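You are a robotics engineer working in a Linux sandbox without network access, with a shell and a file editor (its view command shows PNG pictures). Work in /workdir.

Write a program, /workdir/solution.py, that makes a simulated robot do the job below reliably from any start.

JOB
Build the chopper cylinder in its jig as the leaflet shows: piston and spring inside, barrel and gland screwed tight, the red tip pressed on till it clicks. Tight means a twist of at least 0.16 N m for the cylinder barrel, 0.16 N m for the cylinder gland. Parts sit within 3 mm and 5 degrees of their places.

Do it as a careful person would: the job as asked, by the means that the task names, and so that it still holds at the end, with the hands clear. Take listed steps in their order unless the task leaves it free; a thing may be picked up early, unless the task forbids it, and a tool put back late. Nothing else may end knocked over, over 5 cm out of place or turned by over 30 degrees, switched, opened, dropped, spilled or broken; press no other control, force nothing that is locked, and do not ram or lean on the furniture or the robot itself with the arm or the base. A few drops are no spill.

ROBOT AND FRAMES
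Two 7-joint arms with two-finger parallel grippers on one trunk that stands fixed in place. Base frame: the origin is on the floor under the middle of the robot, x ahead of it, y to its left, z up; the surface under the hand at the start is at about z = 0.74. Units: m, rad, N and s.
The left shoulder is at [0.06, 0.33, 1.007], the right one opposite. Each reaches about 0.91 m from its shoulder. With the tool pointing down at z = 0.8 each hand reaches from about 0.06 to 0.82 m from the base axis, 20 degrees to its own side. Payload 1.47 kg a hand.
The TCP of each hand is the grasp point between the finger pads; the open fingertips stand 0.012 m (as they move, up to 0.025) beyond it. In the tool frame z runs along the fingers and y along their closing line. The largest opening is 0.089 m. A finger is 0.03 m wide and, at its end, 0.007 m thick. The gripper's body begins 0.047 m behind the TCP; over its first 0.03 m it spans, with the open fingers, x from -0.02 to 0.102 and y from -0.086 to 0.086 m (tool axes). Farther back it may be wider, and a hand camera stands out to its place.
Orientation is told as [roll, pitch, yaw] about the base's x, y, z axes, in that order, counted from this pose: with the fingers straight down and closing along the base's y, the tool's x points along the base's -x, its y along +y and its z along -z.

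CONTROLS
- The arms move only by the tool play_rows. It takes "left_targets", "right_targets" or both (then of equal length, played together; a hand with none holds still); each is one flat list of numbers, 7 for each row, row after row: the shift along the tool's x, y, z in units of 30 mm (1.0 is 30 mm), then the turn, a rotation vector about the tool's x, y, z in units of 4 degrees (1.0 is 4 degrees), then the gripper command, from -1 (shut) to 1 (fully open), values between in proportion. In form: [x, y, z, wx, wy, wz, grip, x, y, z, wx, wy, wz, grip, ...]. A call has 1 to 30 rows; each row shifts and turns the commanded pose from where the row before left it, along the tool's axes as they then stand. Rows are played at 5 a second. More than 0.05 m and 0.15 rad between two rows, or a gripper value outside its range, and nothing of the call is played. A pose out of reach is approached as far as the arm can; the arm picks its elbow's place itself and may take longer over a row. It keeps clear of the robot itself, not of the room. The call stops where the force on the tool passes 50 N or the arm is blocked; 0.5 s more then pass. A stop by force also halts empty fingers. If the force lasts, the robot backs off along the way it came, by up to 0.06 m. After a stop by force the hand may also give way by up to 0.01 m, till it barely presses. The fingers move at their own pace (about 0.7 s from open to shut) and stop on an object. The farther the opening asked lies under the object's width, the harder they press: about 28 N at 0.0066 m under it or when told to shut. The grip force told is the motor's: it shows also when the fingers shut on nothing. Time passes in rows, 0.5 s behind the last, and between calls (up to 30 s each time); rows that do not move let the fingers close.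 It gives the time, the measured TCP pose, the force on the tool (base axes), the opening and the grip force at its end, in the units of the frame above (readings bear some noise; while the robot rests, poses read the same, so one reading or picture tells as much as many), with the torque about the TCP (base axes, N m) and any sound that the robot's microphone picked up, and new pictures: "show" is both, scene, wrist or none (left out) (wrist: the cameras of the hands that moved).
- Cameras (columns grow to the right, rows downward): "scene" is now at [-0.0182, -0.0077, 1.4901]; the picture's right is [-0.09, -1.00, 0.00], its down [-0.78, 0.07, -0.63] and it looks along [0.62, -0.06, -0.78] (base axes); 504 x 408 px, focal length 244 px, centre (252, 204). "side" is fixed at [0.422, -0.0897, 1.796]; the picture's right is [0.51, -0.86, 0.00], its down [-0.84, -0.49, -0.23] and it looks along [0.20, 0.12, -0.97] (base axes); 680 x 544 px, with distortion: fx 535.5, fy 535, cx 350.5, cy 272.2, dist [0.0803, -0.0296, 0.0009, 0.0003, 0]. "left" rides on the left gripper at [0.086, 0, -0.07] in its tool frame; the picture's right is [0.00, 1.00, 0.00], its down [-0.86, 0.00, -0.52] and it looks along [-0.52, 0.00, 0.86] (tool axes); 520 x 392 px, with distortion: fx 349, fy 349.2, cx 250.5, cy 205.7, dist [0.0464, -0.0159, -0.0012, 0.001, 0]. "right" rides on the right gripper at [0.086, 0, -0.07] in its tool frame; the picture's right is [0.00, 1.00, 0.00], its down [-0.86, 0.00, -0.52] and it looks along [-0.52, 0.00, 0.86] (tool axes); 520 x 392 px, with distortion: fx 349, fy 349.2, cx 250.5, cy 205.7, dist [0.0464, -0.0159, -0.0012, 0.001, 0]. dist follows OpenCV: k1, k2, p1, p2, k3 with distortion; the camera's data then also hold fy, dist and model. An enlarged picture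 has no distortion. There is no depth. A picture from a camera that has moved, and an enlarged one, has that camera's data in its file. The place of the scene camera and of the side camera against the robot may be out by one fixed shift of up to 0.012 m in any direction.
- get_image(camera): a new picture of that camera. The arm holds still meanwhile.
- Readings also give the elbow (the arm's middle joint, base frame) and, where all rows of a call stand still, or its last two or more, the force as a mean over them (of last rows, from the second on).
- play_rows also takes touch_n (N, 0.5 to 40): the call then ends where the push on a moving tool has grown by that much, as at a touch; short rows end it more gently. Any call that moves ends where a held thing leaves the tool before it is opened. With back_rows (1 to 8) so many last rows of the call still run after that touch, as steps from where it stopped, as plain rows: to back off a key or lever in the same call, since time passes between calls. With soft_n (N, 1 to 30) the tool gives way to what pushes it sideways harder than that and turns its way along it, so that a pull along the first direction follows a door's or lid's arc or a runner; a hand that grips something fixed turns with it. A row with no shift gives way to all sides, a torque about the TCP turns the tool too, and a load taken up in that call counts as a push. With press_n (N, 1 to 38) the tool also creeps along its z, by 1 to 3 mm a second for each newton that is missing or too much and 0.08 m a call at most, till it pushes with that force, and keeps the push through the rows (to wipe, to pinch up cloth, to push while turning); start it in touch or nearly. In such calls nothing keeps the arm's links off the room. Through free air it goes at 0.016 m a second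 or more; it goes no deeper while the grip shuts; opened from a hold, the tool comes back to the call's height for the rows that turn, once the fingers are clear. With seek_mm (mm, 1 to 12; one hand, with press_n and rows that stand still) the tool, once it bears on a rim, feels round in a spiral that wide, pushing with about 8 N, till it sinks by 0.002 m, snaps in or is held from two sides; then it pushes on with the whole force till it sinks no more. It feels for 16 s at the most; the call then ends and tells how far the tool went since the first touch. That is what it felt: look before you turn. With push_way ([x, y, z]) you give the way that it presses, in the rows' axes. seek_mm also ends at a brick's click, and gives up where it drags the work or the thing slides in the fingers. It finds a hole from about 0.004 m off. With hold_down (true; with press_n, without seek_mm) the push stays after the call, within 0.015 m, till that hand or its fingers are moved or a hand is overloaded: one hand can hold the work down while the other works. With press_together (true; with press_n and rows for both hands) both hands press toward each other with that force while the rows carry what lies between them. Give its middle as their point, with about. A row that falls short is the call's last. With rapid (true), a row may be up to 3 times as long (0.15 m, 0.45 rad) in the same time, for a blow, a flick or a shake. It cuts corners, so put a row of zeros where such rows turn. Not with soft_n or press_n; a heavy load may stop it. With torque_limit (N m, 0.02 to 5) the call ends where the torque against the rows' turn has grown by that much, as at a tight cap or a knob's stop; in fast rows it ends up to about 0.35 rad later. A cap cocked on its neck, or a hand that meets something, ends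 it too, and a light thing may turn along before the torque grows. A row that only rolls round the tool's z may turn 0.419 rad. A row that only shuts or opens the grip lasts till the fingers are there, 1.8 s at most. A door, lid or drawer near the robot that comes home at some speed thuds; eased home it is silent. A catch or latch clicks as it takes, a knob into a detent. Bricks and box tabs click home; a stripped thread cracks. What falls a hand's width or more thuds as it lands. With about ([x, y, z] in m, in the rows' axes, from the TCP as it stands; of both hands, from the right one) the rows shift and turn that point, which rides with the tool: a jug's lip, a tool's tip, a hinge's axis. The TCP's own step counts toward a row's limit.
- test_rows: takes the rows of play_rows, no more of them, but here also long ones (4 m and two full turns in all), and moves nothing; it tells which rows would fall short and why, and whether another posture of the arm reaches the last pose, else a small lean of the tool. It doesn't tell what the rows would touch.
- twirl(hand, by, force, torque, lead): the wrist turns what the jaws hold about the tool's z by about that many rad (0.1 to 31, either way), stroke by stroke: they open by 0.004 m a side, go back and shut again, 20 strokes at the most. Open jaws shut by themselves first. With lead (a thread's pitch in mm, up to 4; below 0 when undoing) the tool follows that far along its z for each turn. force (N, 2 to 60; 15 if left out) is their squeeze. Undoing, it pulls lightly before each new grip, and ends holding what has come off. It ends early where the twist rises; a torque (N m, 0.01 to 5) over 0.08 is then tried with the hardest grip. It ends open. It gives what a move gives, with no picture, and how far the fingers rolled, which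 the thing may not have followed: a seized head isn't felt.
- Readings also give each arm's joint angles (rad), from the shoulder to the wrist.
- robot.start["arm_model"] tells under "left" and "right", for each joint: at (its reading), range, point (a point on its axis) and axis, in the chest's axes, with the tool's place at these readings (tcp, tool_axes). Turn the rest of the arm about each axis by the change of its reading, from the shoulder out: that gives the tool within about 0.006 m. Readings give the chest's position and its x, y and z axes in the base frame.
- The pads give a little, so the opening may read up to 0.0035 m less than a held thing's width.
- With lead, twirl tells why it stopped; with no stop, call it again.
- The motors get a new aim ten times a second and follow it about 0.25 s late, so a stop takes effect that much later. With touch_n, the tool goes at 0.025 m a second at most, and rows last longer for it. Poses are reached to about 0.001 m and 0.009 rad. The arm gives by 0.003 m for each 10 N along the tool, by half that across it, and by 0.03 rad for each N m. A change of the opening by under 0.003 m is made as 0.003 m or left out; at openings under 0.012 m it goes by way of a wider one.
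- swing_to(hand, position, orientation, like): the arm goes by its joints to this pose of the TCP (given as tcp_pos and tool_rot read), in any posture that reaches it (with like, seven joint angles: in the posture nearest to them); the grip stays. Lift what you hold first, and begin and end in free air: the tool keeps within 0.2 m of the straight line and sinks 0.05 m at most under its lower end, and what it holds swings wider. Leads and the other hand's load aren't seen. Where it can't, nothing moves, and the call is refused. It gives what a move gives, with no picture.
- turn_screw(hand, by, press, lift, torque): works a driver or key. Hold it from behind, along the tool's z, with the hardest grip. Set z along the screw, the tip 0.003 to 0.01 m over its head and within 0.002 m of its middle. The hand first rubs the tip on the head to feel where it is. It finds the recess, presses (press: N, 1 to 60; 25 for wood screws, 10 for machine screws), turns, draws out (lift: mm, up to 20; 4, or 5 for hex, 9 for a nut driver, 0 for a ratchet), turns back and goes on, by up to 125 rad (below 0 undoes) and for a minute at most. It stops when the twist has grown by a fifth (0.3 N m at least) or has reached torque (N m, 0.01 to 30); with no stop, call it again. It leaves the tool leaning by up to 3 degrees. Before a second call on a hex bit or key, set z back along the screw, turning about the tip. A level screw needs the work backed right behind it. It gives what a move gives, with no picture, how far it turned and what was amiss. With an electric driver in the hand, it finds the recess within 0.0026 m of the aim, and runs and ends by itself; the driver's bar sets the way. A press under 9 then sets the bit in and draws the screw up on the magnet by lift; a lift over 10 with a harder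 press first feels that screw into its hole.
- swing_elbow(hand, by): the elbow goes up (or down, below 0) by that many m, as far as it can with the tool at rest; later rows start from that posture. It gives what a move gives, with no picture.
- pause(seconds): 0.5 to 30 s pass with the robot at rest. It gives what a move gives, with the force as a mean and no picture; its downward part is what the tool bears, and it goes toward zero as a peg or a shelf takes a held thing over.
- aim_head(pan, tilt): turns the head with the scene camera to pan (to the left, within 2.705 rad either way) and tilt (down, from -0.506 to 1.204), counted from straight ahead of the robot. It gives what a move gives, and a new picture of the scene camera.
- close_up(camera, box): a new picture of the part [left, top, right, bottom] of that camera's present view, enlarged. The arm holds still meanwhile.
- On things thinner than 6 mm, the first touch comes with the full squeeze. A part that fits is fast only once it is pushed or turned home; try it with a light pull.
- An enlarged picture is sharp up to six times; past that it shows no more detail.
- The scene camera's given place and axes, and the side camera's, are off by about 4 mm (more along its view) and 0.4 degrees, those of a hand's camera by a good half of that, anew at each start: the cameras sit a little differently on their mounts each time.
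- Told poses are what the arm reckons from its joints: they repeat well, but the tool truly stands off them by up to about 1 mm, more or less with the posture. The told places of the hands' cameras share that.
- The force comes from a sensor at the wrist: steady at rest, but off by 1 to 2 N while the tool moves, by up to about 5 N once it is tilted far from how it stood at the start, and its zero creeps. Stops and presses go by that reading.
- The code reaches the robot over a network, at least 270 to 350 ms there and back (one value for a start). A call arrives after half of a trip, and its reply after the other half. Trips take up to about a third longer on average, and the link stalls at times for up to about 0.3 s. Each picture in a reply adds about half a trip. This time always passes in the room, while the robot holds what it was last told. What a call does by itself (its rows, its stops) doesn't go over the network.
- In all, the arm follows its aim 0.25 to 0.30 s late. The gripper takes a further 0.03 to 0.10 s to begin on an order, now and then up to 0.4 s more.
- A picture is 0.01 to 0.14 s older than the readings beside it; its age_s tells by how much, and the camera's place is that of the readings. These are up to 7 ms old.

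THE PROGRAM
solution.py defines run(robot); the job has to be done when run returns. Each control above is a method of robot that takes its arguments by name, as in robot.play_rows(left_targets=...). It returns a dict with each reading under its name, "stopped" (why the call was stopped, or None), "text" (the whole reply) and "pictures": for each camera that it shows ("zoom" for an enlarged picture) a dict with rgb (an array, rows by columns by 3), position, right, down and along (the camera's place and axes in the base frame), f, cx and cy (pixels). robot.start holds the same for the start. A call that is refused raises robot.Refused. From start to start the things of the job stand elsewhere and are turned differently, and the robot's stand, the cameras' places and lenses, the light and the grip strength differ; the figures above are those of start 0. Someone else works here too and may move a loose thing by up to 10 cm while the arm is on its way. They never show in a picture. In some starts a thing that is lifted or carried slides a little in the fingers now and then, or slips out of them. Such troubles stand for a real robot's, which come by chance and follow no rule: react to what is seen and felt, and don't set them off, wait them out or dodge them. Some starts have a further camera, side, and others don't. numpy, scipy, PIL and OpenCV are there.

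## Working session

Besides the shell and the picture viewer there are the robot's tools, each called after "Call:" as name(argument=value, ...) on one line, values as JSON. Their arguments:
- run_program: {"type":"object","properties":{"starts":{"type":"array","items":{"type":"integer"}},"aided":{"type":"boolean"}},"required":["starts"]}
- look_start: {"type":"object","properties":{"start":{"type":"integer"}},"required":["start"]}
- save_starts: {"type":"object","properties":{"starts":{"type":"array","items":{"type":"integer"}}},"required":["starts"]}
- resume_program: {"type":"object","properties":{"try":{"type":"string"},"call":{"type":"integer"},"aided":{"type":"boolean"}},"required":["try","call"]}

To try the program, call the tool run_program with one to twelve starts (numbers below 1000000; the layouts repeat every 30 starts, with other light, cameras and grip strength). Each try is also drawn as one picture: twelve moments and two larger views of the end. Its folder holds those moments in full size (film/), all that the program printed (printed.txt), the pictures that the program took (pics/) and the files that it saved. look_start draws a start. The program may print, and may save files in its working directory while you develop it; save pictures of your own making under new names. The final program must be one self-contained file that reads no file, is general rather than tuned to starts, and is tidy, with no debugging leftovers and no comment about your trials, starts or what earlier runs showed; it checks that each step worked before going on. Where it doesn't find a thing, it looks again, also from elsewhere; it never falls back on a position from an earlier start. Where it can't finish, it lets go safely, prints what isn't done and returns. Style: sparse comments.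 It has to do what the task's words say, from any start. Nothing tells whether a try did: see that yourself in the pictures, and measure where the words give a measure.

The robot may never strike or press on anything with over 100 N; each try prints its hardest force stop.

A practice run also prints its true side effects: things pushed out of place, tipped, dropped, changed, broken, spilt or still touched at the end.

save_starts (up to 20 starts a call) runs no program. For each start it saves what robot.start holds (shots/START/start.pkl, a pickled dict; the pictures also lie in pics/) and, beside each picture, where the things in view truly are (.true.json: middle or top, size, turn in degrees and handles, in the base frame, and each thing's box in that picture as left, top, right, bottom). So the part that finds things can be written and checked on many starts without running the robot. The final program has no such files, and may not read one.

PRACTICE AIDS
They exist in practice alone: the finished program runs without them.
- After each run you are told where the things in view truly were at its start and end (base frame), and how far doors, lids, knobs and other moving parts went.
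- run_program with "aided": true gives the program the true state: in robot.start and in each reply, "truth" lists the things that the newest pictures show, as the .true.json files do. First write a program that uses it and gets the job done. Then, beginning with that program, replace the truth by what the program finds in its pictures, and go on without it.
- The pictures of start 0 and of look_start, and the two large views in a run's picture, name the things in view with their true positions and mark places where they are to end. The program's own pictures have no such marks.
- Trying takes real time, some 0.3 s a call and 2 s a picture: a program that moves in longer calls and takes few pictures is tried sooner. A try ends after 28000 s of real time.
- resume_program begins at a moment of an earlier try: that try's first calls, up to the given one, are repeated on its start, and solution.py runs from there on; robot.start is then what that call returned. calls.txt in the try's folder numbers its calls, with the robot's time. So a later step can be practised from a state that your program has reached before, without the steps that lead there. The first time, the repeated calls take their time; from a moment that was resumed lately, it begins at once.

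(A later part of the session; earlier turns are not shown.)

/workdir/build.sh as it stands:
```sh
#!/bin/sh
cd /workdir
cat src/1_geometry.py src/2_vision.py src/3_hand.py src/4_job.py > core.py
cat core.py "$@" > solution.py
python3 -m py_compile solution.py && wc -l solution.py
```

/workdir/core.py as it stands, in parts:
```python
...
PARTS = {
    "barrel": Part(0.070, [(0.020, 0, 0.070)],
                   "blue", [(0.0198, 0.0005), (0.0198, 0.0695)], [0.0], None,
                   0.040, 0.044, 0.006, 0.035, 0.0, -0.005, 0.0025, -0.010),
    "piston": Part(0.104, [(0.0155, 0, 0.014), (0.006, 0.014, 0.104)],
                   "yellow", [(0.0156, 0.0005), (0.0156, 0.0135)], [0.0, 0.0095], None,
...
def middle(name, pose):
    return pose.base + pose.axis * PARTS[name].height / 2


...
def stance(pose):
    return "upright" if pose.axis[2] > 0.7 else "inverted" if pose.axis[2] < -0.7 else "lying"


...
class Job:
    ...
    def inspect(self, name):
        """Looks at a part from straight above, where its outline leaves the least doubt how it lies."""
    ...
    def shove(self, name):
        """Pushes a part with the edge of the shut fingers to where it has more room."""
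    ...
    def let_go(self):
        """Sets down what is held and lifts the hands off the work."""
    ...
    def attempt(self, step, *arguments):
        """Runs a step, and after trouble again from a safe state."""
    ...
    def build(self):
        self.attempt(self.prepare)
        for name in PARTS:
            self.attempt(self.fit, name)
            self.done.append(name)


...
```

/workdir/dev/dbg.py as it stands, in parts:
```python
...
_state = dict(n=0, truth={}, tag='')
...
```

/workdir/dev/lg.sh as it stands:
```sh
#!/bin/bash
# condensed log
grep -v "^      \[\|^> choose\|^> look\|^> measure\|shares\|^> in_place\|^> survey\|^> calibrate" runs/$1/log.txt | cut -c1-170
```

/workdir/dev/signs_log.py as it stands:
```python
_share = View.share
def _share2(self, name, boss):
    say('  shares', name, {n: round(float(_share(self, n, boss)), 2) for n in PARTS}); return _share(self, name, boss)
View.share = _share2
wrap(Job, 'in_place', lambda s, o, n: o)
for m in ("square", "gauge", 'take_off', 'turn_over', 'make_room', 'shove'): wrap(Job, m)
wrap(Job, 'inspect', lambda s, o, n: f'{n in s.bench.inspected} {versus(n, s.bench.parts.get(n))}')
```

```bash
cd /workdir; dev/lg.sh 026_start16 | head -90; grep -n "thud" -B6 -A6 runs/026_start16/log.txt | cut -c1-250
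```

```text
< survey  (1.1s) ['barrel', 'piston', 'spring', 'gland', 'tip'][0.6393 0.1451 0.784 ][ 0. -1.  0.]
    barrel true [0.584, 0.048, 0.76] tilt 90 yaw 42.0 err_mm [ 6.4 -4.9  0. ] axis [0.75 0.66 0.  ]
    piston true [0.478, 0.052, 0.792] tilt 0 yaw 150.0 err_mm [ 7.4 -4.3  0. ] axis [0. 0. 1.]
    spring true [0.689, -0.002, 0.758] tilt 0 yaw -46.0 err_mm [ 5.9 -5.8  0. ] axis [0. 0. 1.]
    gland true [0.555, -0.103, 0.753] tilt 0 yaw 90.0 err_mm [ 5.3 -5.2 -0.2] axis [0. 0. 1.]
    tip true [0.763, -0.029, 0.749] tilt 0 yaw -6.0 err_mm [ 6.7 -6.4  0. ] axis [0. 0. 1.]
< calibrate left (0.8s) boss [0.6302 0.1507 0.784 ] error [-1.5552  0.5322 -3.9209 -2.3442 -1.652  -0.0888] foot [0.624, 0.15, 0.768]
< calibrate right (0.8s) boss [0.6301 0.1505 0.784 ] error [-2.3698 -0.3699 -1.0837 -0.8131 -0.296   0.9401] foot [0.624, 0.15, 0.768]
> pick barrel
< choose_grip barrel (0.5s) left yaw 221.0 lean 18.0 q [0.27 0.67 0.08 1.31 0.23 1.32 0.99]
< look left barrel (0.4s) True true [0.584, 0.048, 0.76] tilt 90 yaw 42.0 err_mm [0.8 1.3 0. ] axis [ 0.74  0.67 -0.  ]
< measure left barrel (0.1s) False true [0.547, 0.005, 0.76] tilt 90 yaw 133.0 err_mm [37.8 44.3  0. ] axis [ 0.74  0.67 -0.  ]
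< choose_grip barrel (0.6s) left yaw 42.0 lean 24.0 q [ 0.83  0.41 -0.13  1.79 -0.46  0.95 -1.43]
< look left barrel (0.4s) False true [0.547, 0.005, 0.76] tilt 90 yaw 133.0 err_mm [37.8 44.3  0. ] axis [ 0.74  0.67 -0.  ]
> search barrel
< survey  (1.1s) ['barrel', 'piston', 'spring', 'gland', 'tip'][0.6301 0.1505 0.784 ][ 0. -1.  0.]
    barrel true [0.547, 0.005, 0.76] tilt 90 yaw 133.0 err_mm [-3.7  0.5  0. ] axis [ 0.74  0.67 -0.  ]
    piston true [0.478, 0.052, 0.792] tilt 0 yaw 150.0 err_mm [-1.9  0.9  0. ] axis [0. 0. 1.]
    spring true [0.689, -0.002, 0.758] tilt 0 yaw -46.0 err_mm [-2.8 -0.2  0. ] axis [0. 0. 1.]
    gland true [0.555, -0.103, 0.753] tilt 0 yaw 90.0 err_mm [-3.9  0.1 -0.2] axis [0. 0. 1.]
    tip true [0.763, -0.029, 0.749] tilt 0 yaw -6.0 err_mm [-2.5 -1.1  0. ] axis [0. 0. 1.]
< choose_grip barrel (0.6s) left yaw 222.0 lean 24.0 q [0.28 0.66 0.11 1.34 0.31 1.34 1.01]
< look left barrel (0.5s) True true [0.547, 0.005, 0.76] tilt 90 yaw 133.0 err_mm [0.6 1.8 0. ] axis [ 0.73  0.69 -0.  ]
< measure left barrel (0.1s) True true [0.547, 0.005, 0.76] tilt 90 yaw 133.0 err_mm [0.1 2.  0. ] axis [0.73 0.68 0.  ]
> insert left
> gauge left
< insert left (0.1s) True
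> screw barrel
< choose_sweep barrel (0.4s) left [-188.  150.    0.] q [ 0.3   0.47 -0.    1.56 -0.    1.11  0.17]
> pick piston
< choose_grip piston (0.9s) left yaw 165.0 lean -0.0 q [0.58 0.11 0.   1.92 0.   1.11 0.32]
< look left piston (0.2s) True true [0.478, 0.052, 0.792] tilt 0 yaw 150.0 err_mm [1.6 0.2 0. ] axis [0. 0. 1.]
< measure left piston (0.1s) True true [0.478, 0.052, 0.792] tilt 0 yaw 150.0 err_mm [0.9 0.7 0. ] axis [0. 0. 1.]
> insert left
! insert: the piston slipped out of the fingers
> let_go 
< in_place piston (0.1s) False
> pick piston
> inspect piston
< look left piston (0.4s) True true [0.528, -0.008, 0.751] tilt 96 yaw -142.0 err_mm [-0.2  0.2  0.4] axis [ 0.49 -0.87 -0.1 ]
< look left piston (0.3s) True true [0.528, -0.008, 0.751] tilt 96 yaw -142.0 err_mm [0.4 1.2 0.4] axis [ 0.5  -0.86 -0.1 ]
< measure left piston (0.2s) True true [0.528, -0.008, 0.751] tilt 96 yaw -142.0 err_mm [0.5 0.9 0.4] axis [ 0.5  -0.86 -0.1 ]
< inspect piston (1.0s) True true [0.528, -0.008, 0.751] tilt 96 yaw -142.0 err_mm [0.5 0.9 0.4] axis [ 0.5  -0.86 -0.1 ]
< choose_grip piston (0.4s) right yaw 120.0 lean 24.0 q [0.26 0.45 0.11 1.69 0.41 1.11 1.2 ]
< look right piston (0.2s) True true [0.528, -0.008, 0.751] tilt 96 yaw -142.0 err_mm [0.5 0.9 0.4] axis [ 0.5  -0.86 -0.1 ]
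< measure right piston (0.1s) True true [0.528, -0.008, 0.751] tilt 96 yaw -142.0 err_mm [0.5 0.9 0.4] axis [ 0.5  -0.86 -0.1 ]
> insert right
< insert right (0.0s) False
> put_down right
      refused swing_to swing_to was refused (it found no way there; nothing moved)
> pick piston
> inspect piston
< look right piston (0.3s) True true [0.518, 0.038, 0.792] tilt 0 yaw -113.0 err_mm [0.1 1.5 0. ] axis [0. 0. 1.]
< measure right piston (0.1s) True true [0.518, 0.038, 0.792] tilt 0 yaw -113.0 err_mm [0.2 1.2 0. ] axis [0. 0. 1.]
< inspect piston (0.4s) True true [0.518, 0.038, 0.792] tilt 0 yaw -113.0 err_mm [0.2 1.2 0. ] axis [0. 0. 1.]
< choose_grip piston (0.9s) left yaw 60.0 lean -0.0 q [ 0.57  0.25 -0.    1.74 -0.    1.15 -1.53]
< look left piston (0.3s) True true [0.518, 0.038, 0.792] tilt 0 yaw -113.0 err_mm [0.2 1.2 0. ] axis [0. 0. 1.]
< measure left piston (0.1s) True true [0.518, 0.038, 0.792] tilt 0 yaw -113.0 err_mm [-0.1  0.5  0. ] axis [0. 0. 1.]
> insert left
< insert left (0.1s) True
< in_place piston (0.1s) True
> pick spring
< choose_grip spring (0.9s) left yaw 150.0 lean -7.0 q [ 0.48  0.76  0.    1.15  0.    1.11 -0.04]
< look left spring (0.2s) True true [0.689, -0.002, 0.758] tilt 0 yaw -46.0 err_mm [1.4 0.7 0. ] axis [0. 0. 1.]
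< measure left spring (0.1s) True true [0.689, -0.002, 0.758] tilt 0 yaw -46.0 err_mm [1.3 1.  0. ] axis [0. 0. 1.]
! pick: the spring slipped out of the fingers
> let_go 
< in_place spring (0.1s) False
> pick spring
< choose_grip spring (0.8s) left yaw 120.0 lean -7.0 q [ 0.43  0.79  0.03  1.09  0.05  1.15 -0.62]
< look left spring (0.1s) True true [0.684, 0.0, 0.758] tilt 0 yaw -45.0 err_mm [1.2 0.5 0. ] axis [0. 0. 1.]
< measure left spring (0.1s) True true [0.684, 0.0, 0.758] tilt 0 yaw -45.0 err_mm [0.9 0.4 0. ] axis [0. 0. 1.]
> insert left
< insert left (0.1s) True
< in_place spring (0.1s) True
> pick gland
< choose_grip gland (0.9s) left yaw 60.0 lean -0.0 q [ 0.72  0.73 -0.    1.22 -0.    1.19 -1.38]
< look left gland (0.2s) True true [0.555, -0.103, 0.753] tilt 0 yaw 90.0 err_mm [ 0.1  0.4 -0.2] axis [0. 0. 1.]
< measure left gland (0.2s) True true [0.555, -0.103, 0.753] tilt 0 yaw 90.0 err_mm [-0.3  0.3 -0.2] axis [0. 0. 1.]
> insert left
< insert left (0.1s) True
> screw gland
< choose_sweep gland (0.4s) left [-188.  150.    0.] q [ 0.3   0.45 -0.    1.51 -0.    1.17  0.17]
> pick tip
< choose_grip tip (0.6s) left yaw 150.0 lean -21.0 q [ 0.46  0.75  0.01  1.3   0.02  0.72 -0.07]
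< look left tip (0.1s) True true [0.763, -0.029, 0.749] tilt 0 yaw -6.0 err_mm [0.3 1.1 0. ] axis [0. 0. 1.]
< measure left tip (0.1s) True true [0.763, -0.029, 0.749] tilt 0 yaw -6.0 err_mm [0.6 0.8 0. ] axis [0. 0. 1.]
> insert left
< insert left (0.1s) True
> square tip
162-      [116] picture left measure left piston
163-< measure left piston (0.1s) True true [0.478, 0.052, 0.792] tilt 0 yaw 150.0 err_mm [0.9 0.7 0. ] axis [0. 0. 1.]
164-      [117] 272.3 play_ l n=2 {'touch_n': 5} p=[0.4794, 0.0527, 0.8436] F=[-0.4, -0.1, 0.1] Tz=0.01 w=0.028 
165-      [118] 273.6 play_ l n=1  p=[0.4793, 0.0524, 0.8438] F=[-0.6, -0.6, 0.1] Tz=-0.01 w=0.012 
166-      [119] 275.3 play_ l n=4  p=[0.4785, 0.0533, 0.9625] F=[-0.2, 0.1, -2.1] Tz=0.0 w=0.012 
167-> insert left
168:      [120] 276.7 swing l n=0  p=[0.5369, 0.0816, 1.0013] F=[0.8, 1.6, -0.4] Tz=0.0 w=0.0 heard: thud | stopped (left hand): the held thing left the tool; the commanded pose is now the measured one
169-      [121] 277.9 play_ l n=1  p=[0.5348, 0.0777, 1.0005] F=[-0.2, 0.0, -0.5] Tz=0.0 w=0.028 
170-! insert: the piston slipped out of the fingers
171-> let_go 
172-> in_place piston
173-      [122] 279.7 swing l n=0  p=[0.5887, 0.162, 0.9455] F=[-0.3, -0.4, 0.1] Tz=0.04 w=0.028 
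174-      [123] picture left in_place piston
--
267-      [172] 383.8 play_ l n=4 {'touch_n': 5} p=[0.6845, 0.0004, 0.8112] F=[-0.4, 0.0, -0.2] Tz=0.02 w=0.044 
268-> measure left spring
269-      [173] picture left measure left spring
270-< measure left spring (0.1s) True true [0.689, -0.002, 0.758] tilt 0 yaw -46.0 err_mm [1.3 1.  0. ] axis [0. 0. 1.]
271-      [174] 386.2 play_ l n=1 {'touch_n': 5} p=[0.6894, -0.0001, 0.7852] F=[-0.3, 0.0, -0.1] Tz=0.01 w=0.044 
272-      [175] 388.0 play_ l n=1  p=[0.6889, 0.0001, 0.7846] F=[-0.4, 0.0, 0.1] Tz=0.01 w=0.0272 
273:      [176] 389.6 play_ l n=4  p=[0.6888, 0.0004, 0.9043] F=[-0.6, -0.4, -0.7] Tz=0.02 w=0.0184 heard: thud
274-      [177] 391.1 play_ l n=1  p=[0.6889, 0.0002, 0.9051] F=[-0.4, -0.3, 0.0] Tz=0.02 w=0.044 
275-! pick: the spring slipped out of the fingers
276-> let_go 
277-      [178] 392.3 play_ l n=1  p=[0.6889, 0.0002, 0.9051] F=[-0.4, -0.3, -0.1] Tz=0.02 w=0.052 
278-      [179] 394.5 play_ l n=2 {'touch_n': 8} p=[0.685, 0.0017, 0.9397] F=[-0.2, 0.0, -0.4] Tz=0.01 w=0.052 
279-> in_place spring
```

View /workdir/runs/026_start16/film.png

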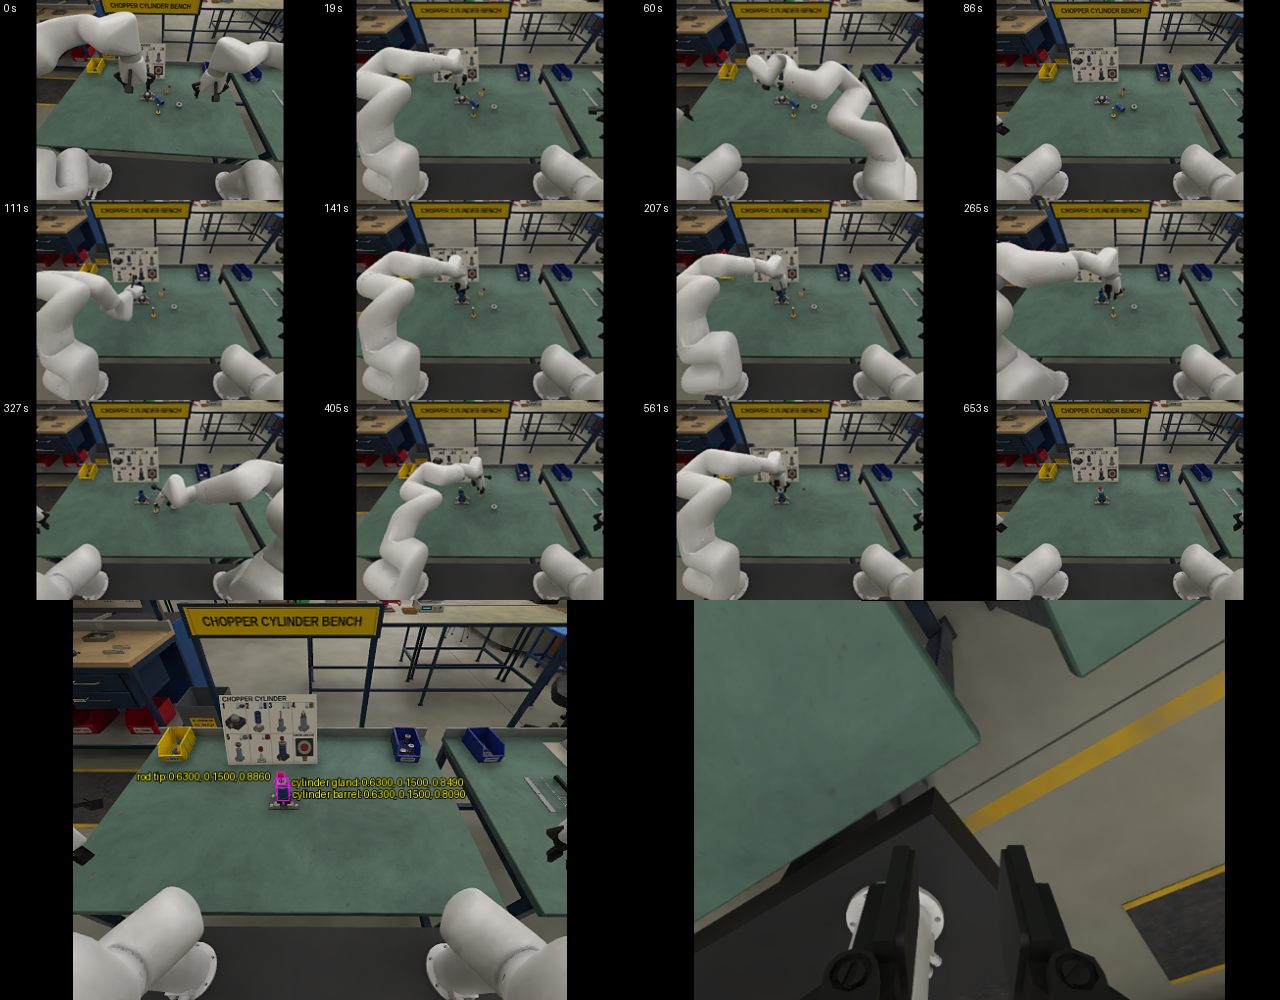

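```bash
cd /workdir; cat dev/drops.py; cat dev/r3.py; cat dev/ed.py; cat dev/lib.py | head -30; ls runs/026_start16 runs/026_start16/pics | head -40
```

```text
_pick = Job.pick
_dropped = set()
def _pick2(self, name):
    hand = _pick(self, name)
    if name not in _dropped:
        _dropped.add(name)
        rng = np.random.default_rng(int(abs(hand.pose()[0][0]) * 1e5))
        p, R = hand.pose()
        hand.move(p - UP * rng.uniform(0, 0.05), R @ turn([0, rng.uniform(-0.35, 0.35), 0]))
        say('HARNESS drops', name)
        hand.jaws(PARTS[name].width + 0.008)
    return hand
Job.pick = _pick2
def run(robot):
    job = Job(robot); _state['job'] = job
    for h in job.hands: h.park()
    r = job.link.call('aim_head', pan=0.0, tilt=0.7); lens = Lens.of(r['pictures']['scene'])
    for hand in job.hands:
        hand.jaws(0.04)
        s = 1 if hand.side == 'right' else -1
        p = np.array([0.5, 0.1 * s, 1.05])
        for roll in (0, np.pi / 2, np.pi, -np.pi / 2):
            z = np.array([0, s, 0.0]); y = unit((p - lens.position) * [1, 0, 1])
            R = np.array([np.cross(y, z), y, z]).T @ turn([0, 0, roll])
            try:
                hand.act('swing_to', hand=hand.side, position=p.tolist(), orientation=Rotation.from_matrix(R @ TOOL_DOWN).as_euler('xyz').tolist())
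            except Trouble as e:
                say(e); continue
            _state['tag'] = hand.side
            job.scene.shoot(lens.project(p + hand_spheres(0.08)[:, :3] * 1.1 @ R.T))
        hand.act('swing_to', hand=hand.side, position=[0.3, -0.5 * s, 1.05], orientation=[0, 0, 0])
def edit(f,*pairs):
    p='/workdir/src/'+f; s=open(p).read()
    for a,b in pairs:
        if isinstance(a,tuple):
            i=s.index(a[0]); j=s.index(a[1],i+1) if a[1] else len(s); s=s[:i]+b+s[j:]
        else:
            assert s.count(a)==1,(s.count(a),a); s=s.replace(a,b)
    open(p,'w').write(s)
exec(open('/workdir/src/1_geometry.py').read()+open('/workdir/src/2_vision.py').read()+open('/workdir/src/3_hand.py').read()+open('/workdir/src/4_job.py').read())
import pickle,glob,sys,time,json
np.set_printoptions(precision=2,suppress=True,linewidth=200)
NAMES={'barrel': 'cylinder barrel', 'piston': 'piston with rod', 'spring': 'return spring', 'gland': 'cylinder gland', 'tip': 'rod tip', 'foot': 'cylinder foot'}
def recs(d):
    out=[];gains={}
    with open(d+'/rec.pkl','rb') as f:
        while True:
            try: r=pickle.load(f)
            except EOFError: break
            r['rgb']=cv2.imdecode(r['png'],1)[...,::-1]; r['lens']=Lens(*r['lens']); r['run']=d.split('/')[-1]
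            r['wide']=r['camera']!='scene' and r['lens'].f<400
            if r['wide'] or r['camera'] not in gains: gains[r['camera']]=white_balance(r['rgb'])
            r['gains']=gains[r['camera']]; r['T']={k:t for k,v in NAMES.items() for t in (r['truth'] or []) if t['name']==v}
            out.append(r)
    return out
def runs(p): return sorted(glob.glob(f'/workdir/runs/{p}*'),key=lambda s:(s.split('/')[-1][:3],int(s.split('start')[-1])))
def view(r,corrected=True):
    e=r['error'][r['camera']] if corrected and r['camera']!='scene' and r['error'] else np.zeros(6)
    return View(r['rgb'],r['lens'].corrected(e),r['gains'])
def tool(r,side=None):
    s=side or r['camera']; return np.array(r['read'][s+'_tcp_pos']),Rotation.from_euler('xyz',r['read'][s+'_tool_rot']).as_matrix()@TOOL_DOWN
def montage(ims,cols,size=(260,196),out='/workdir/m.png'):
    ims=[cv2.resize(np.ascontiguousarray(i),size,interpolation=cv2.INTER_AREA) for i in ims]
    while len(ims)%cols: ims.append(ims[0]*0)
    cv2.imwrite(out,np.vstack([np.hstack(ims[i:i+cols]) for i in range(0,len(ims),cols)])[...,::-1])
runs/026_start16:
calls.txt
film
film.png
log.txt
pics
printed.txt
rec.pkl
solution.py
start.pkl

runs/026_start16/pics:
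000_left.json
000_left.png
000_right.json
000_right.png
000_scene.json
000_scene.png
000_side.json
000_side.png
004_scene.json
004_scene.png
005_zoom.json
005_zoom.png
006_zoom.json
006_zoom.png
007_zoom.json
007_zoom.png
008_zoom.json
008_zoom.png
012_zoom.json
012_zoom.png
013_zoom.json
013_zoom.png
016_zoom.json
016_zoom.png
017_zoom.json
017_zoom.png
020_zoom.json
020_zoom.png
```

```bash
cd /workdir; cat > dev/shoves.py <<'EOF'
def run(robot):
    job = Job(robot); _state['job'] = job
    pickle.dump({k: v for k, v in robot.start.items()}, open('start.pkl', 'wb'))
    job.attempt(job.prepare)
    for name in PARTS:
        try:
            job.inspect(name)
            before = middle(name, job.bench.parts[name])
            job.shove(name)
            want = middle(name, job.bench.parts[name])
            job.inspect(name)
            print('shove', name, before.round(3), 'want', want.round(3), 'got', middle(name, job.bench.parts[name]).round(3), stance(job.bench.parts[name]))
        except Trouble as e:
            print('shove', name, e); job.let_go()
        job.bench.inspected.clear()
    job.build(); job.attempt(job.withdraw)
EOF
./build.sh dev/dbg.py dev/signs_log.py dev/shoves.py
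```

```text
1458 solution.py
```

Call:
run_program(starts=[0,9,23], aided=true)

```text
start 0: the program ran to its end; ended at 946 s after 390 calls; force stops 0; side effects: none; picture: runs/027_start0/film.png
truly, at the start (base frame, m): piston with rod middle [0.643, 0.183, 0.792], turned 67.0 degrees; return spring middle [0.579, -0.18, 0.758], turned 35.0 degrees; cylinder barrel middle [0.494, 0.024, 0.76], turned -179.0 degrees; cylinder gland middle [0.667, -0.228, 0.753], turned -167.0 degrees; rod tip middle [0.572, -0.119, 0.749], turned 23.0 degrees; cylinder foot middle [0.624, 0.05, 0.768], turned -90.0 degrees
truly, at the end (base frame, m): piston with rod middle [0.63, 0.05, 0.836], turned 49.0 degrees; return spring middle [0.63, 0.048, 0.816], turned 58.0 degrees; cylinder barrel middle [0.63, 0.05, 0.809], turned -90.0 degrees; cylinder gland middle [0.63, 0.05, 0.849], turned -129.0 degrees; rod tip middle [0.63, 0.05, 0.886], turned 60.0 degrees
shove barrel [0.495 0.024 0.76 ] want [ 0.482 -0.025  0.76 ] got [ 0.494 -0.04   0.76 ] lying
shove piston [0.643 0.182 0.792] want [0.691 0.169 0.792] got [0.692 0.17  0.792] upright
shove spring [ 0.58  -0.181  0.758] want [ 0.532 -0.194  0.758] got [ 0.533 -0.193  0.758] upright
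shove gland [ 0.667 -0.228  0.753] want [ 0.716 -0.215  0.753] got [ 0.717 -0.216  0.753] upright
shove tip [ 0.573 -0.119  0.749] want [ 0.621 -0.106  0.749] got [ 0.623 -0.106  0.749] upright
Trying again: the barrel does not take the thread.

start 9: the program ran to its end; ended at 837 s after 369 calls; force stops 1, the hardest at 50 N; side effects: none; picture: runs/027_start9/film.png
truly, at the start (base frame, m): piston with rod middle [0.5, 0.047, 0.792], turned 127.0 degrees; return spring middle [0.722, -0.003, 0.758], turned -125.0 degrees; cylinder barrel middle [0.688, 0.19, 0.76], turned -114.0 degrees; cylinder gland middle [0.712, -0.121, 0.753], turned 44.0 degrees; rod tip middle [0.736, 0.1, 0.749], turned -124.0 degrees; cylinder foot middle [0.623, 0.05, 0.768], turned -90.0 degrees
truly, at the end (base frame, m): piston with rod middle [0.63, 0.05, 0.836], turned 100.0 degrees; return spring middle [0.629, 0.049, 0.816], turned -156.0 degrees; cylinder barrel middle [0.63, 0.05, 0.809], turned -131.0 degrees; cylinder gland middle [0.63, 0.05, 0.849], turned 54.0 degrees; rod tip middle [0.63, 0.05, 0.886], turned -117.0 degrees
shove barrel [0.689 0.189 0.76 ] want [0.654 0.224 0.76 ] got [0.634 0.215 0.76 ] lying
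shove piston [0.5   0.047 0.792] want [0.525 0.003 0.792] got [0.525 0.005 0.792] upright
shove spring [ 0.723 -0.004  0.758] want [0.748 0.039 0.758] got [0.748 0.037 0.758] upright
shove gland [ 0.712 -0.121  0.753] want [ 0.725 -0.073  0.753] got [ 0.728 -0.075  0.753] upright
shove tip [0.736 0.099 0.749] want [0.772 0.063 0.749] got [0.766 0.07  0.749] upright

start 23: the program ran to its end; ended at 883 s after 372 calls; force stops 0; side effects: none; picture: runs/027_start23/film.png
truly, at the start (base frame, m): piston with rod middle [0.527, -0.009, 0.792], turned -34.0 degrees; return spring middle [0.496, 0.048, 0.758], turned 103.0 degrees; cylinder barrel middle [0.668, 0.034, 0.76], turned -31.0 degrees; cylinder gland middle [0.539, -0.128, 0.753], turned 180.0 degrees; rod tip middle [0.748, 0.109, 0.749], turned 162.0 degrees; cylinder foot middle [0.624, 0.15, 0.768], turned -90.0 degrees
truly, at the end (base frame, m): piston with rod middle [0.63, 0.15, 0.836], turned -35.0 degrees; return spring middle [0.631, 0.149, 0.816], turned 105.0 degrees; cylinder barrel middle [0.63, 0.15, 0.809], turned 89.0 degrees; cylinder gland middle [0.63, 0.15, 0.849], turned -157.0 degrees; rod tip middle [0.63, 0.15, 0.886], turned 150.0 degrees
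shove barrel [0.668 0.032 0.76 ] want [ 0.633 -0.003  0.76 ] got [ 0.642 -0.007  0.76 ] lying
shove piston [ 0.527 -0.008  0.792] want [ 0.492 -0.044  0.792] got [ 0.493 -0.043  0.792] upright
shove spring [0.496 0.047 0.758] want [0.452 0.022 0.758] got [0.453 0.023 0.758] upright
shove gland [ 0.538 -0.128  0.753] want [ 0.563 -0.085  0.753] got [ 0.565 -0.087  0.753] upright
shove tip [0.748 0.108 0.749] want [0.761 0.06  0.749] got [0.759 0.061 0.749] upright
Trying again: the barrel does not take the thread.
```

```bash
cd /workdir; grep -c "turn_over" runs/026*/log.txt runs/020*/log.txt runs/018*/log.txt runs/027*/log.txt | tr '\n' ' '; echo; grep -n -A75 "> pick barrel" runs/027_start0/log.txt | cut -c1-200 | head -150; grep -n "stopped" runs/027_start9/log.txt | grep -v "touch\|twist\|torque" | cut -c1-300
```

```text
runs/026_start12/log.txt:1 runs/026_start15/log.txt:0 runs/026_start16/log.txt:0 runs/026_start2/log.txt:0 runs/026_start20/log.txt:0 runs/026_start21/log.txt:1 runs/026_start23/log.txt:1 runs/026_start27/log.txt:0 runs/026_start28/log.txt:0 runs/026_start3/log.txt:0 runs/026_start6/log.txt:0 runs/026_start9/log.txt:1 runs/020_start17/log.txt:0 runs/020_start18/log.txt:1 runs/020_start20/log.txt:1 runs/020_start23/log.txt:1 runs/020_start24/log.txt:0 runs/020_start25/log.txt:0 runs/020_start26/log.txt:1 runs/020_start27/log.txt:0 runs/020_start28/log.txt:0 runs/020_start29/log.txt:0 runs/020_start6/log.txt:0 runs/020_start8/log.txt:1 runs/018_start10/log.txt:1 runs/018_start11/log.txt:1 runs/018_start12/log.txt:1 runs/018_start13/log.txt:1 runs/018_start14/log.txt:0 runs/018_start15/log.txt:0 runs/018_start16/log.txt:1 runs/018_start17/log.txt:0 runs/018_start18/log.txt:1 runs/018_start19/log.txt:0 runs/018_start22/log.txt:0 runs/018_start6/log.txt:1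 runs/027_start0/log.txt:1 runs/027_start23/log.txt:1 runs/027_start9/log.txt:1 
172:> pick barrel
173-> choose_grip barrel
174-< choose_grip barrel (0.9s) right yaw 180.0 lean 18.0 q [0.46 0.59 0.04 1.42 0.13 1.41 0.46]
175-      [97] 191.7 swing r n=0  p=[0.5358, -0.0399, 0.8894] F=[0.6, 0.8, -0.1] Tz=0.04 w=0.0883 
176-> look right barrel
177-      [98] picture right look right barrel
178-< look right barrel (0.1s) True true [0.493, -0.039, 0.76] tilt 90 yaw -90.0 err_mm [ 0.8 -0.5  0. ] axis [-1.    0.01 -0.  ]
179-      [99] 193.8 play_ r n=1  p=[0.5357, -0.0399, 0.8893] F=[0.6, 0.9, -0.2] Tz=0.05 w=0.0556 
180-      [100] 197.6 play_ r n=3 {'touch_n': 5} p=[0.5126, -0.0398, 0.8188] F=[0.5, 0.7, -0.2] Tz=0.05 w=0.0556 
181-> measure right barrel
182-      [101] picture right measure right barrel
183-< measure right barrel (0.1s) True true [0.493, -0.039, 0.76] tilt 90 yaw -90.0 err_mm [ 1.9 -0.2  0. ] axis [-1.    0.01 -0.  ]
184-      [102] 201.1 play_ r n=2 {'touch_n': 5} p=[0.4973, -0.0391, 0.7693] F=[0.5, 0.9, -0.6] Tz=0.05 w=0.0556 
185-      [103] 202.8 play_ r n=1  p=[0.4973, -0.0394, 0.7696] F=[0.6, 0.9, -0.4] Tz=0.04 w=0.0396 
186-      [104] 204.7 play_ r n=4  p=[0.4981, -0.0392, 0.8889] F=[0.2, 0.7, -1.0] Tz=0.04 w=0.0396 
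187-> insert right
188-      [105] 207.0 swing r n=0  p=[0.6319, 0.0417, 0.8818] F=[0.1, -1.8, -2.0] Tz=0.11 w=0.0396 
189-      [106] 209.3 swing r n=0  p=[0.6223, 0.0448, 0.8974] F=[-0.7, -3.5, -3.7] Tz=0.38 w=0.0396 
190-      [107] 212.4 play_ r n=2 {'touch_n': 5} p=[0.6222, 0.0441, 0.8407] F=[-0.7, -3.6, -3.6] Tz=0.4 w=0.0396 
191-> gauge right
192-      [108] 213.8 play_ r n=1 {'touch_n': 5} p=[0.6284, 0.0334, 0.838] F=[-0.6, -3.5, -3.3] Tz=0.38 w=0.0396 
193-      [109] 216.4 play_ r n=13 {'touch_n': 2} p=[0.6277, 0.0349, 0.8235] F=[-0.3, -3.3, -2.2] Tz=0.35 w=0.0396 stopped in row 9 (right hand): the force on the tool changed by as much as was asked;
194-      [110] 218.2 play_ r n=1  p=[0.6283, 0.0344, 0.8348] F=[-0.8, -3.3, -3.9] Tz=0.34 w=0.0396 
195-      [111] 220.3 play_ r n=6 {'touch_n': 3} p=[0.6225, 0.0452, 0.8349] F=[-0.5, -3.3, -3.7] Tz=0.37 w=0.0396 
196-      [112] 222.8 play_ r n=4 {'touch_n': 3} p=[0.6219, 0.045, 0.8274] F=[-0.6, -3.3, -3.7] Tz=0.36 w=0.0396 
197-      [113] 224.9 play_ r n=9 {'touch_n': 3} p=[0.6216, 0.0453, 0.8201] F=[-0.7, -3.5, -3.6] Tz=0.36 w=0.0396 stopped in row 7 (right hand): the force on the tool changed by as much as was asked; 
198-      [114] 226.2 play_ r n=1  p=[0.6219, 0.0443, 0.8202] F=[-0.5, -3.3, -2.7] Tz=0.36 w=0.0556 
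199-      [115] 228.8 play_ r n=9  p=[0.6214, 0.0447, 0.8978] F=[-0.4, -3.2, -2.8] Tz=0.37 w=0.0556 
200-< insert right (0.1s) True
201-> screw barrel
202-> choose_sweep barrel
203-< choose_sweep barrel (0.5s) left [-180.  150.    0.] q [0.46 0.62 0.   1.33 0.   1.2  0.46]
204-      [116] 233.0 swing r n=0  p=[0.2477, -0.5483, 0.9983] F=[0.3, -0.2, -0.3] Tz=0.0 w=0.0556 
205-      [117] 236.3 swing l n=0  p=[0.6305, 0.0515, 0.9144] F=[-0.1, -0.1, -0.3] Tz=-0.01 w=0.0888 
206-      [118] 238.5 play_ l n=1  p=[0.6307, 0.0496, 0.9147] F=[0.0, 0.2, -0.1] Tz=-0.01 w=0.056 
207-      [119] 242.2 play_ l n=3 {'touch_n': 5} p=[0.6306, 0.0498, 0.8451] F=[0.0, 0.1, 0.1] Tz=-0.01 w=0.056 
208-      [120] 244.2 play_ l n=1  p=[0.6304, 0.0497, 0.8447] F=[-0.2, 0.3, 0.0] Tz=-0.01 w=0.0396 
209-      [121] 249.0 play_ l n=20 {'torque_limit': 0.1} p=[0.6308, 0.0498, 0.8447] F=[0.2, 0.2, -0.2] Tz=-0.01 w=0.0396 
210-      [122] 250.3 play_ l n=1  p=[0.6308, 0.0497, 0.8447] F=[-0.1, 0.1, -0.2] Tz=-0.01 w=0.056 
211-      [123] 255.1 play_ l n=20  p=[0.6305, 0.0487, 0.8447] F=[0.1, 0.0, 0.1] Tz=-0.01 w=0.056 
212-      [124] 256.9 play_ l n=1  p=[0.6311, 0.0492, 0.8451] F=[-0.1, 0.1, 0.0] Tz=0.0 w=0.0392 
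213-      [125] 261.8 play_ l n=20 {'torque_limit': 0.1} p=[0.6302, 0.0498, 0.8449] F=[0.2, -0.4, 0.1] Tz=0.0 w=0.0392 
214-      [126] 263.0 play_ l n=1  p=[0.6301, 0.0499, 0.8449] F=[0.1, -0.2, 0.1] Tz=0.0 w=0.0556 
215-      [127] 267.9 play_ l n=20  p=[0.6309, 0.0492, 0.8441] F=[0.0, 0.1, -0.3] Tz=-0.02 w=0.0556 
216-      [128] 269.9 play_ l n=1  p=[0.6308, 0.049, 0.8441] F=[0.0, 0.1, -0.2] Tz=-0.01 w=0.04 
217-      [129] 274.7 play_ l n=20 {'torque_limit': 0.1} p=[0.6309, 0.0492, 0.8447] F=[0.3, 0.2, 0.1] Tz=0.0 w=0.04 
218-      [130] 276.0 play_ l n=1  p=[0.6306, 0.0499, 0.8445] F=[0.0, 0.1, -0.2] Tz=-0.01 w=0.056 
219-      [131] 280.8 play_ l n=20  p=[0.6307, 0.0492, 0.8446] F=[0.0, 0.0, -0.1] Tz=0.0 w=0.056 
220-      [132] 282.8 play_ l n=1  p=[0.6307, 0.0493, 0.8446] F=[-0.2, 0.1, -0.1] Tz=-0.01 w=0.0396 
221-      [133] 287.7 play_ l n=20 {'torque_limit': 0.1} p=[0.6304, 0.0494, 0.8446] F=[-0.3, 0.0, -0.1] Tz=0.0 w=0.0396 
222-      [134] 288.9 play_ l n=1  p=[0.6305, 0.0495, 0.8446] F=[-0.1, 0.3, -0.1] Tz=-0.01 w=0.056 
223-      [135] 293.8 play_ l n=20  p=[0.6305, 0.05, 0.8444] F=[-0.2, 0.3, -0.3] Tz=0.0 w=0.056 
224-      [136] 295.8 play_ l n=1  p=[0.6306, 0.0491, 0.8449] F=[0.0, 0.4, -0.3] Tz=0.0 w=0.0392 
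225-      [137] 300.6 play_ l n=20 {'torque_limit': 0.1} p=[0.6305, 0.0496, 0.8448] F=[0.0, -0.4, -0.2] Tz=-0.01 w=0.0392 
226-      [138] 302.1 play_ l n=1  p=[0.6306, 0.0498, 0.8447] F=[0.1, 0.0, -0.2] Tz=-0.01 w=0.0556 
227-      [139] 306.9 play_ l n=20  p=[0.6307, 0.0493, 0.8445] F=[-0.1, 0.3, -0.2] Tz=-0.01 w=0.0556 
228-      [140] 308.7 play_ l n=1  p=[0.6309, 0.0499, 0.8446] F=[-0.1, 0.4, -0.2] Tz=-0.01 w=0.04 
229-      [141] 313.6 play_ l n=20 {'torque_limit': 0.1} p=[0.6303, 0.0492, 0.8447] F=[0.0, -0.3, 0.1] Tz=-0.01 w=0.04 
230-      [142] 314.8 play_ l n=1  p=[0.6303, 0.0493, 0.8447] F=[0.2, 0.0, 0.0] Tz=-0.02 w=0.056 
231-      [143] 319.7 play_ l n=20  p=[0.6306, 0.0493, 0.8438] F=[0.0, 0.4, 0.1] Tz=0.0 w=0.056 
232-      [144] 321.5 play_ l n=1  p=[0.6307, 0.0494, 0.844] F=[-0.1, -0.1, -0.2] Tz=-0.01 w=0.0396 
233-      [145] 326.3 play_ l n=20 {'torque_limit': 0.1} p=[0.6306, 0.0498, 0.845] F=[-0.4, -0.1, 0.0] Tz=-0.01 w=0.0396 
234-      [146] 327.6 play_ l n=1  p=[0.6307, 0.0498, 0.8452] F=[-0.1, 0.0, 0.0] Tz=-0.02 w=0.056 
235-      [147] 332.6 play_ l n=20  p=[0.6306, 0.0489, 0.8444] F=[-0.1, 0.3, -0.1] Tz=-0.01 w=0.056 
236-      [148] 334.6 play_ l n=1  p=[0.6306, 0.0492, 0.8443] F=[-0.2, 0.1, -0.2] Tz=-0.01 w=0.0392 
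237-      [149] 339.4 play_ l n=20 {'torque_limit': 0.1} p=[0.6305, 0.0491, 0.8442] F=[-0.5, 0.1, 0.2] Tz=-0.01 w=0.0392 
238-      [150] 340.7 play_ l n=1  p=[0.6307, 0.0493, 0.8441] F=[-0.1, 0.3, -0.1] Tz=-0.01 w=0.0556 
239-      [151] 345.5 play_ l n=20  p=[0.6306, 0.0496, 0.8451] F=[-0.1, 0.1, -0.1] Tz=-0.01 w=0.0556 
240-      [152] 346.8 play_ l n=1  p=[0.6306, 0.0496, 0.8449] F=[-0.2, 0.3, -0.1] Tz=-0.01 w=0.04 
241-      [153] 351.6 play_ l n=20 {'torque_limit': 0.1} p=[0.6305, 0.0497, 0.8449] F=[-0.1, 0.0, -0.1] Tz=-0.01 w=0.04 
242-      [154] 352.9 play_ l n=1  p=[0.6305, 0.0497, 0.8449] F=[0.0, 0.2, -0.1] Tz=-0.01 w=0.056 
243-      [155] 357.9 play_ l n=20  p=[0.6308, 0.0496, 0.8443] F=[0.0, 0.2, -0.4] Tz=-0.01 w=0.056 
244-      [156] 359.9 play_ l n=1  p=[0.6309, 0.0498, 0.8443] F=[0.1, 0.0, -0.3] Tz=0.0 w=0.0396 
245-      [157] 364.7 play_ l n=20 {'torque_limit': 0.1} p=[0.6304, 0.0486, 0.8443] F=[0.0, 0.2, 0.0] Tz=-0.01 w=0.0396 
246-      [158] 366.0 play_ l n=1  p=[0.6305, 0.0486, 0.8453] F=[-0.2, 0.3, -0.2] Tz=-0.01 w=0.056 
247-      [159] 370.9 play_ l n=20  p=[0.6305, 0.0496, 0.8441] F=[-0.2, 0.1, 0.2] Tz=-0.01 w=0.056 
--
278:> pick barrel
279-> choose_grip barrel
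280-< choose_grip barrel (0.5s) left yaw 90.0 lean 28.0 q [ 0.94  0.8  -0.09  1.1  -0.24  1.62 -0.67]
281-      [182] 432.8 swing l n=0  p=[0.4799, -0.0702, 0.8907] F=[-0.1, 0.7, -0.2] Tz=0.0 w=0.056 
282-> look left barrel
283-      [183] picture left look left barrel
284-< look left barrel (0.4s) True 
285-      [184] 434.8 play_ l n=1  p=[0.4797, -0.0705, 0.891] F=[0.1, 0.1, -0.1] Tz=-0.01 w=0.056 
286-      [185] 437.4 play_ l n=2 {'touch_n': 5} p=[0.4808, -0.0486, 0.8509] F=[-0.2, 0.1, 0.0] Tz=-0.02 w=0.056 
287-> measure left barrel
288-      [186] picture left measure left barrel
289-< measure left barrel (0.1s) True 
290-      [187] 442.4 play_ l n=3 {'touch_n': 5} p=[0.4808, -0.009, 0.7717] F=[0.2, 0.3, 0.3] Tz=0.01 w=0.056 
291-      [188] 444.4 play_ l n=1  p=[0.4813, -0.0089, 0.7714] F=[0.0, 0.2, 0.2] Tz=-0.02 w=0.0396 
292-      [189] 446.1 play_ l n=4  p=[0.4805, -0.0069, 0.8906] F=[-0.2, -0.1, -1.1] Tz=-0.01 w=0.0396 
293-> insert left
294-< insert left (0.0s) False
295-> put_down left
296-      [190] 449.9 swing l n=0  p=[0.4823, -0.0825, 0.8882] F=[0.1, 0.2, -0.7] Tz=-0.06 w=0.0396 
297-      [191] 454.6 play_ l n=4 {'touch_n': 5} p=[0.4825, -0.0831, 0.7913] F=[-0.1, 0.2, -0.5] Tz=-0.03 w=0.0396 
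298-      [192] 458.4 play_ l n=18 {'touch_n': 3} p=[0.483, -0.0837, 0.7688] F=[0.1, 0.0, 0.3] Tz=-0.04 w=0.0396 stopped in row 15 (left hand): the force on the tool changed by as much as was asked; t
299-      [193] 459.7 play_ l n=1  p=[0.483, -0.0836, 0.7687] F=[0.1, 0.2, 0.3] Tz=-0.04 w=0.056 
300-      [194] 462.0 play_ l n=7  p=[0.4439, -0.0447, 0.9059] F=[0.1, 0.2, 0.0] Tz=-0.06 w=0.056 
301:> pick barrel
302-> choose_grip barrel
303-< choose_grip barrel (0.6s) right yaw 135.0 lean 18.0 q [0.29 0.28 0.05 1.91 0.3  1.11 0.97]
304-      [195] 466.8 swing l n=0  p=[0.249, 0.5484, 0.9972] F=[0.0, 0.1, 0.0] Tz=-0.01 w=0.056 
305-      [196] 469.9 swing r n=0  p=[0.5107, -0.1118, 0.8897] F=[0.6, 0.0, -0.8] Tz=0.01 w=0.0556 
306-> look right barrel
307-      [197] picture right look right barrel
308-< look right barrel (0.1s) True true [0.486, -0.074, 0.76] tilt 90 yaw -133.0 err_mm [ 1.3 -1.6  0. ] axis [ 0.73 -0.69  0.  ]
309-> choose_grip barrel
310-< choose_grip barrel (0.6s) right yaw 137.0 lean 18.0 q [0.29 0.32 0.06 1.86 0.29 1.13 0.96]
311-      [198] 472.2 swing r n=0  p=[0.5185, -0.1046, 0.8892] F=[0.3, -0.1, -0.9] Tz=0.01 w=0.0556 
312-> look right barrel
313-      [199] picture right look right barrel
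314-< look right barrel (0.1s) True true [0.486, -0.074, 0.76] tilt 90 yaw -133.0 err_mm [ 1.5 -1.4  0. ] axis [ 0.73 -0.68 -0.  ]
315-      [200] 474.6 play_ r n=1  p=[0.5183, -0.1048, 0.8892] F=[0.5, -0.3, -0.9] Tz=0.0 w=0.0556 
316-      [201] 478.6 play_ r n=3 {'touch_n': 5} p=[0.5003, -0.0882, 0.8189] F=[0.8, -0.2, -0.5] Tz=0.02 w=0.0556 
317-> measure right barrel
318-      [202] picture right measure right barrel
319-< measure right barrel (0.1s) True true [0.486, -0.074, 0.76] tilt 90 yaw -133.0 err_mm [ 1.7 -1.4  0. ] axis [ 0.73 -0.68 -0.  ]
320-      [203] 482.1 play_ r n=2 {'touch_n': 5} p=[0.4895, -0.0769, 0.7696] F=[0.7, 0.0, -0.7] Tz=0.02 w=0.0556 
321-      [204] 483.3 play_ r n=1  p=[0.4898, -0.0771, 0.7694] F=[0.1, 0.1, -0.8] Tz=0.02 w=0.0392 
322-      [205] 485.2 play_ r n=5  p=[0.4904, -0.0771, 0.8894] F=[0.5, 0.0, -1.8] Tz=0.01 w=0.0392 
323-> insert right
324-      [206] 488.7 swing r n=0  p=[0.6227, 0.0446, 0.8975] F=[-0.4, -3.4, -2.6] Tz=0.38 w=0.0392 
325-      [207] 491.8 play_ r n=2 {'touch_n': 5} p=[0.6226, 0.0448, 0.8416] F=[-1.3, -3.4, -3.2] Tz=0.32 w=0.0392 
326-> gauge right
327-      [208] 493.2 play_ r n=1 {'touch_n': 5} p=[0.6282, 0.0345, 0.8375] F=[-0.4, -3.2, -3.3] Tz=0.35 w=0.0392 
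328-      [209] 495.9 play_ r n=13 {'touch_n': 2} p=[0.6285, 0.0345, 0.825] F=[-1.0, -3.5, -2.2] Tz=0.36 w=0.0392 stopped in row 9 (right hand): the force on the tool changed by as much as was asked; 
329-      [210] 497.1 play_ r n=1  p=[0.6281, 0.0342, 0.8355] F=[-0.8, -3.7, -3.5] Tz=0.38 w=0.0392 
330-      [211] 499.1 play_ r n=6 {'touch_n': 3} p=[0.6225, 0.0446, 0.8362] F=[-0.6, -3.7, -3.4] Tz=0.41 w=0.0392 
331-      [212] 500.8 play_ r n=4 {'touch_n': 3} p=[0.6228, 0.0452, 0.8297] F=[-0.8, -3.5, -3.5] Tz=0.36 w=0.0392 
332-      [213] 503.1 play_ r n=9 {'touch_n': 3} p=[0.6214, 0.0451, 0.8195] F=[-1.1, -3.2, -3.0] Tz=0.4 w=0.0392 stopped in row 7 (right hand): the force on the tool changed by as much as was asked; t
333-      [214] 504.3 play_ r n=1  p=[0.6224, 0.0451, 0.8196] F=[-1.0, -3.7, -2.4] Tz=0.38 w=0.0564 
334-      [215] 506.9 play_ r n=9  p=[0.6226, 0.0435, 0.8976] F=[-0.3, -3.7, -2.3] Tz=0.41 w=0.0564 
335-< insert right (0.1s) True
336-> screw barrel
337-> choose_sweep barrel
338-< choose_sweep barrel (0.6s) left [-158.  150.    0.] q [0.46 0.62 0.   1.33 0.   1.2  0.85]
339-      [216] 511.0 swing r n=0  p=[0.2477, -0.5486, 0.9978] F=[0.5, -0.5, 0.1] Tz=-0.01 w=0.0564 
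340-      [217] 513.6 swing l n=0  p=[0.6311, 0.0482, 0.9144] F=[0.3, 0.2, 0.2] Tz=-0.02 w=0.056 
341-      [218] 515.5 play_ l n=1  p=[0.631, 0.0493, 0.9149] F=[0.1, 0.3, 0.1] Tz=-0.02 w=0.056 
342-      [219] 519.1 play_ l n=3 {'touch_n': 5} p=[0.6306, 0.0496, 0.8448] F=[0.3, 0.4, 0.3] Tz=-0.03 w=0.056 
343-      [220] 520.9 play_ l n=1  p=[0.6306, 0.0495, 0.8453] F=[0.4, 0.2, 0.4] Tz=-0.02 w=0.04 
344-      [221] 528.2 play_ l n=20 {'torque_limit': 0.1} p=[0.6297, 0.0499, 0.8448] F=[-0.7, -0.2, 0.0] Tz=0.02 w=0.04 
345-      [222] 529.4 play_ l n=1  p=[0.6311, 0.0498, 0.8448] F=[-0.1, 0.4, -0.1] Tz=-0.01 w=0.056 
346-      [223] 534.3 play_ l n=20  p=[0.6304, 0.0496, 0.8441] F=[0.3, 0.0, 0.1] Tz=-0.01 w=0.056 
347-      [224] 536.3 play_ l n=1  p=[0.6303, 0.0499, 0.8442] F=[0.0, 0.5, 0.2] Tz=-0.01 w=0.04 
348-      [225] 541.9 play_ l n=20 {'torque_limit': 0.1} p=[0.6303, 0.0493, 0.844] F=[0.3, 0.2, -0.1] Tz=0.02 w=0.04 
349-      [226] 543.2 play_ l n=1  p=[0.6308, 0.0488, 0.8447] F=[0.3, 0.3, 0.0] Tz=-0.01 w=0.056 
350-      [227] 548.0 play_ l n=20  p=[0.6302, 0.0497, 0.8446] F=[0.3, 0.0, -0.1] Tz=-0.01 w=0.056 
571:      [366] 831.6 play_ l n=8 {'press_n': 29} p=[0.6323, 0.0476, 0.9193] F=[0.2, -0.3, 0.0] Tz=0.02 w=0.0 heard: snap | stopped in row 5 (left hand): the force on the tool passed its limit at 50 N (the readings are from after the stop); the commanded pose is now the mea
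```

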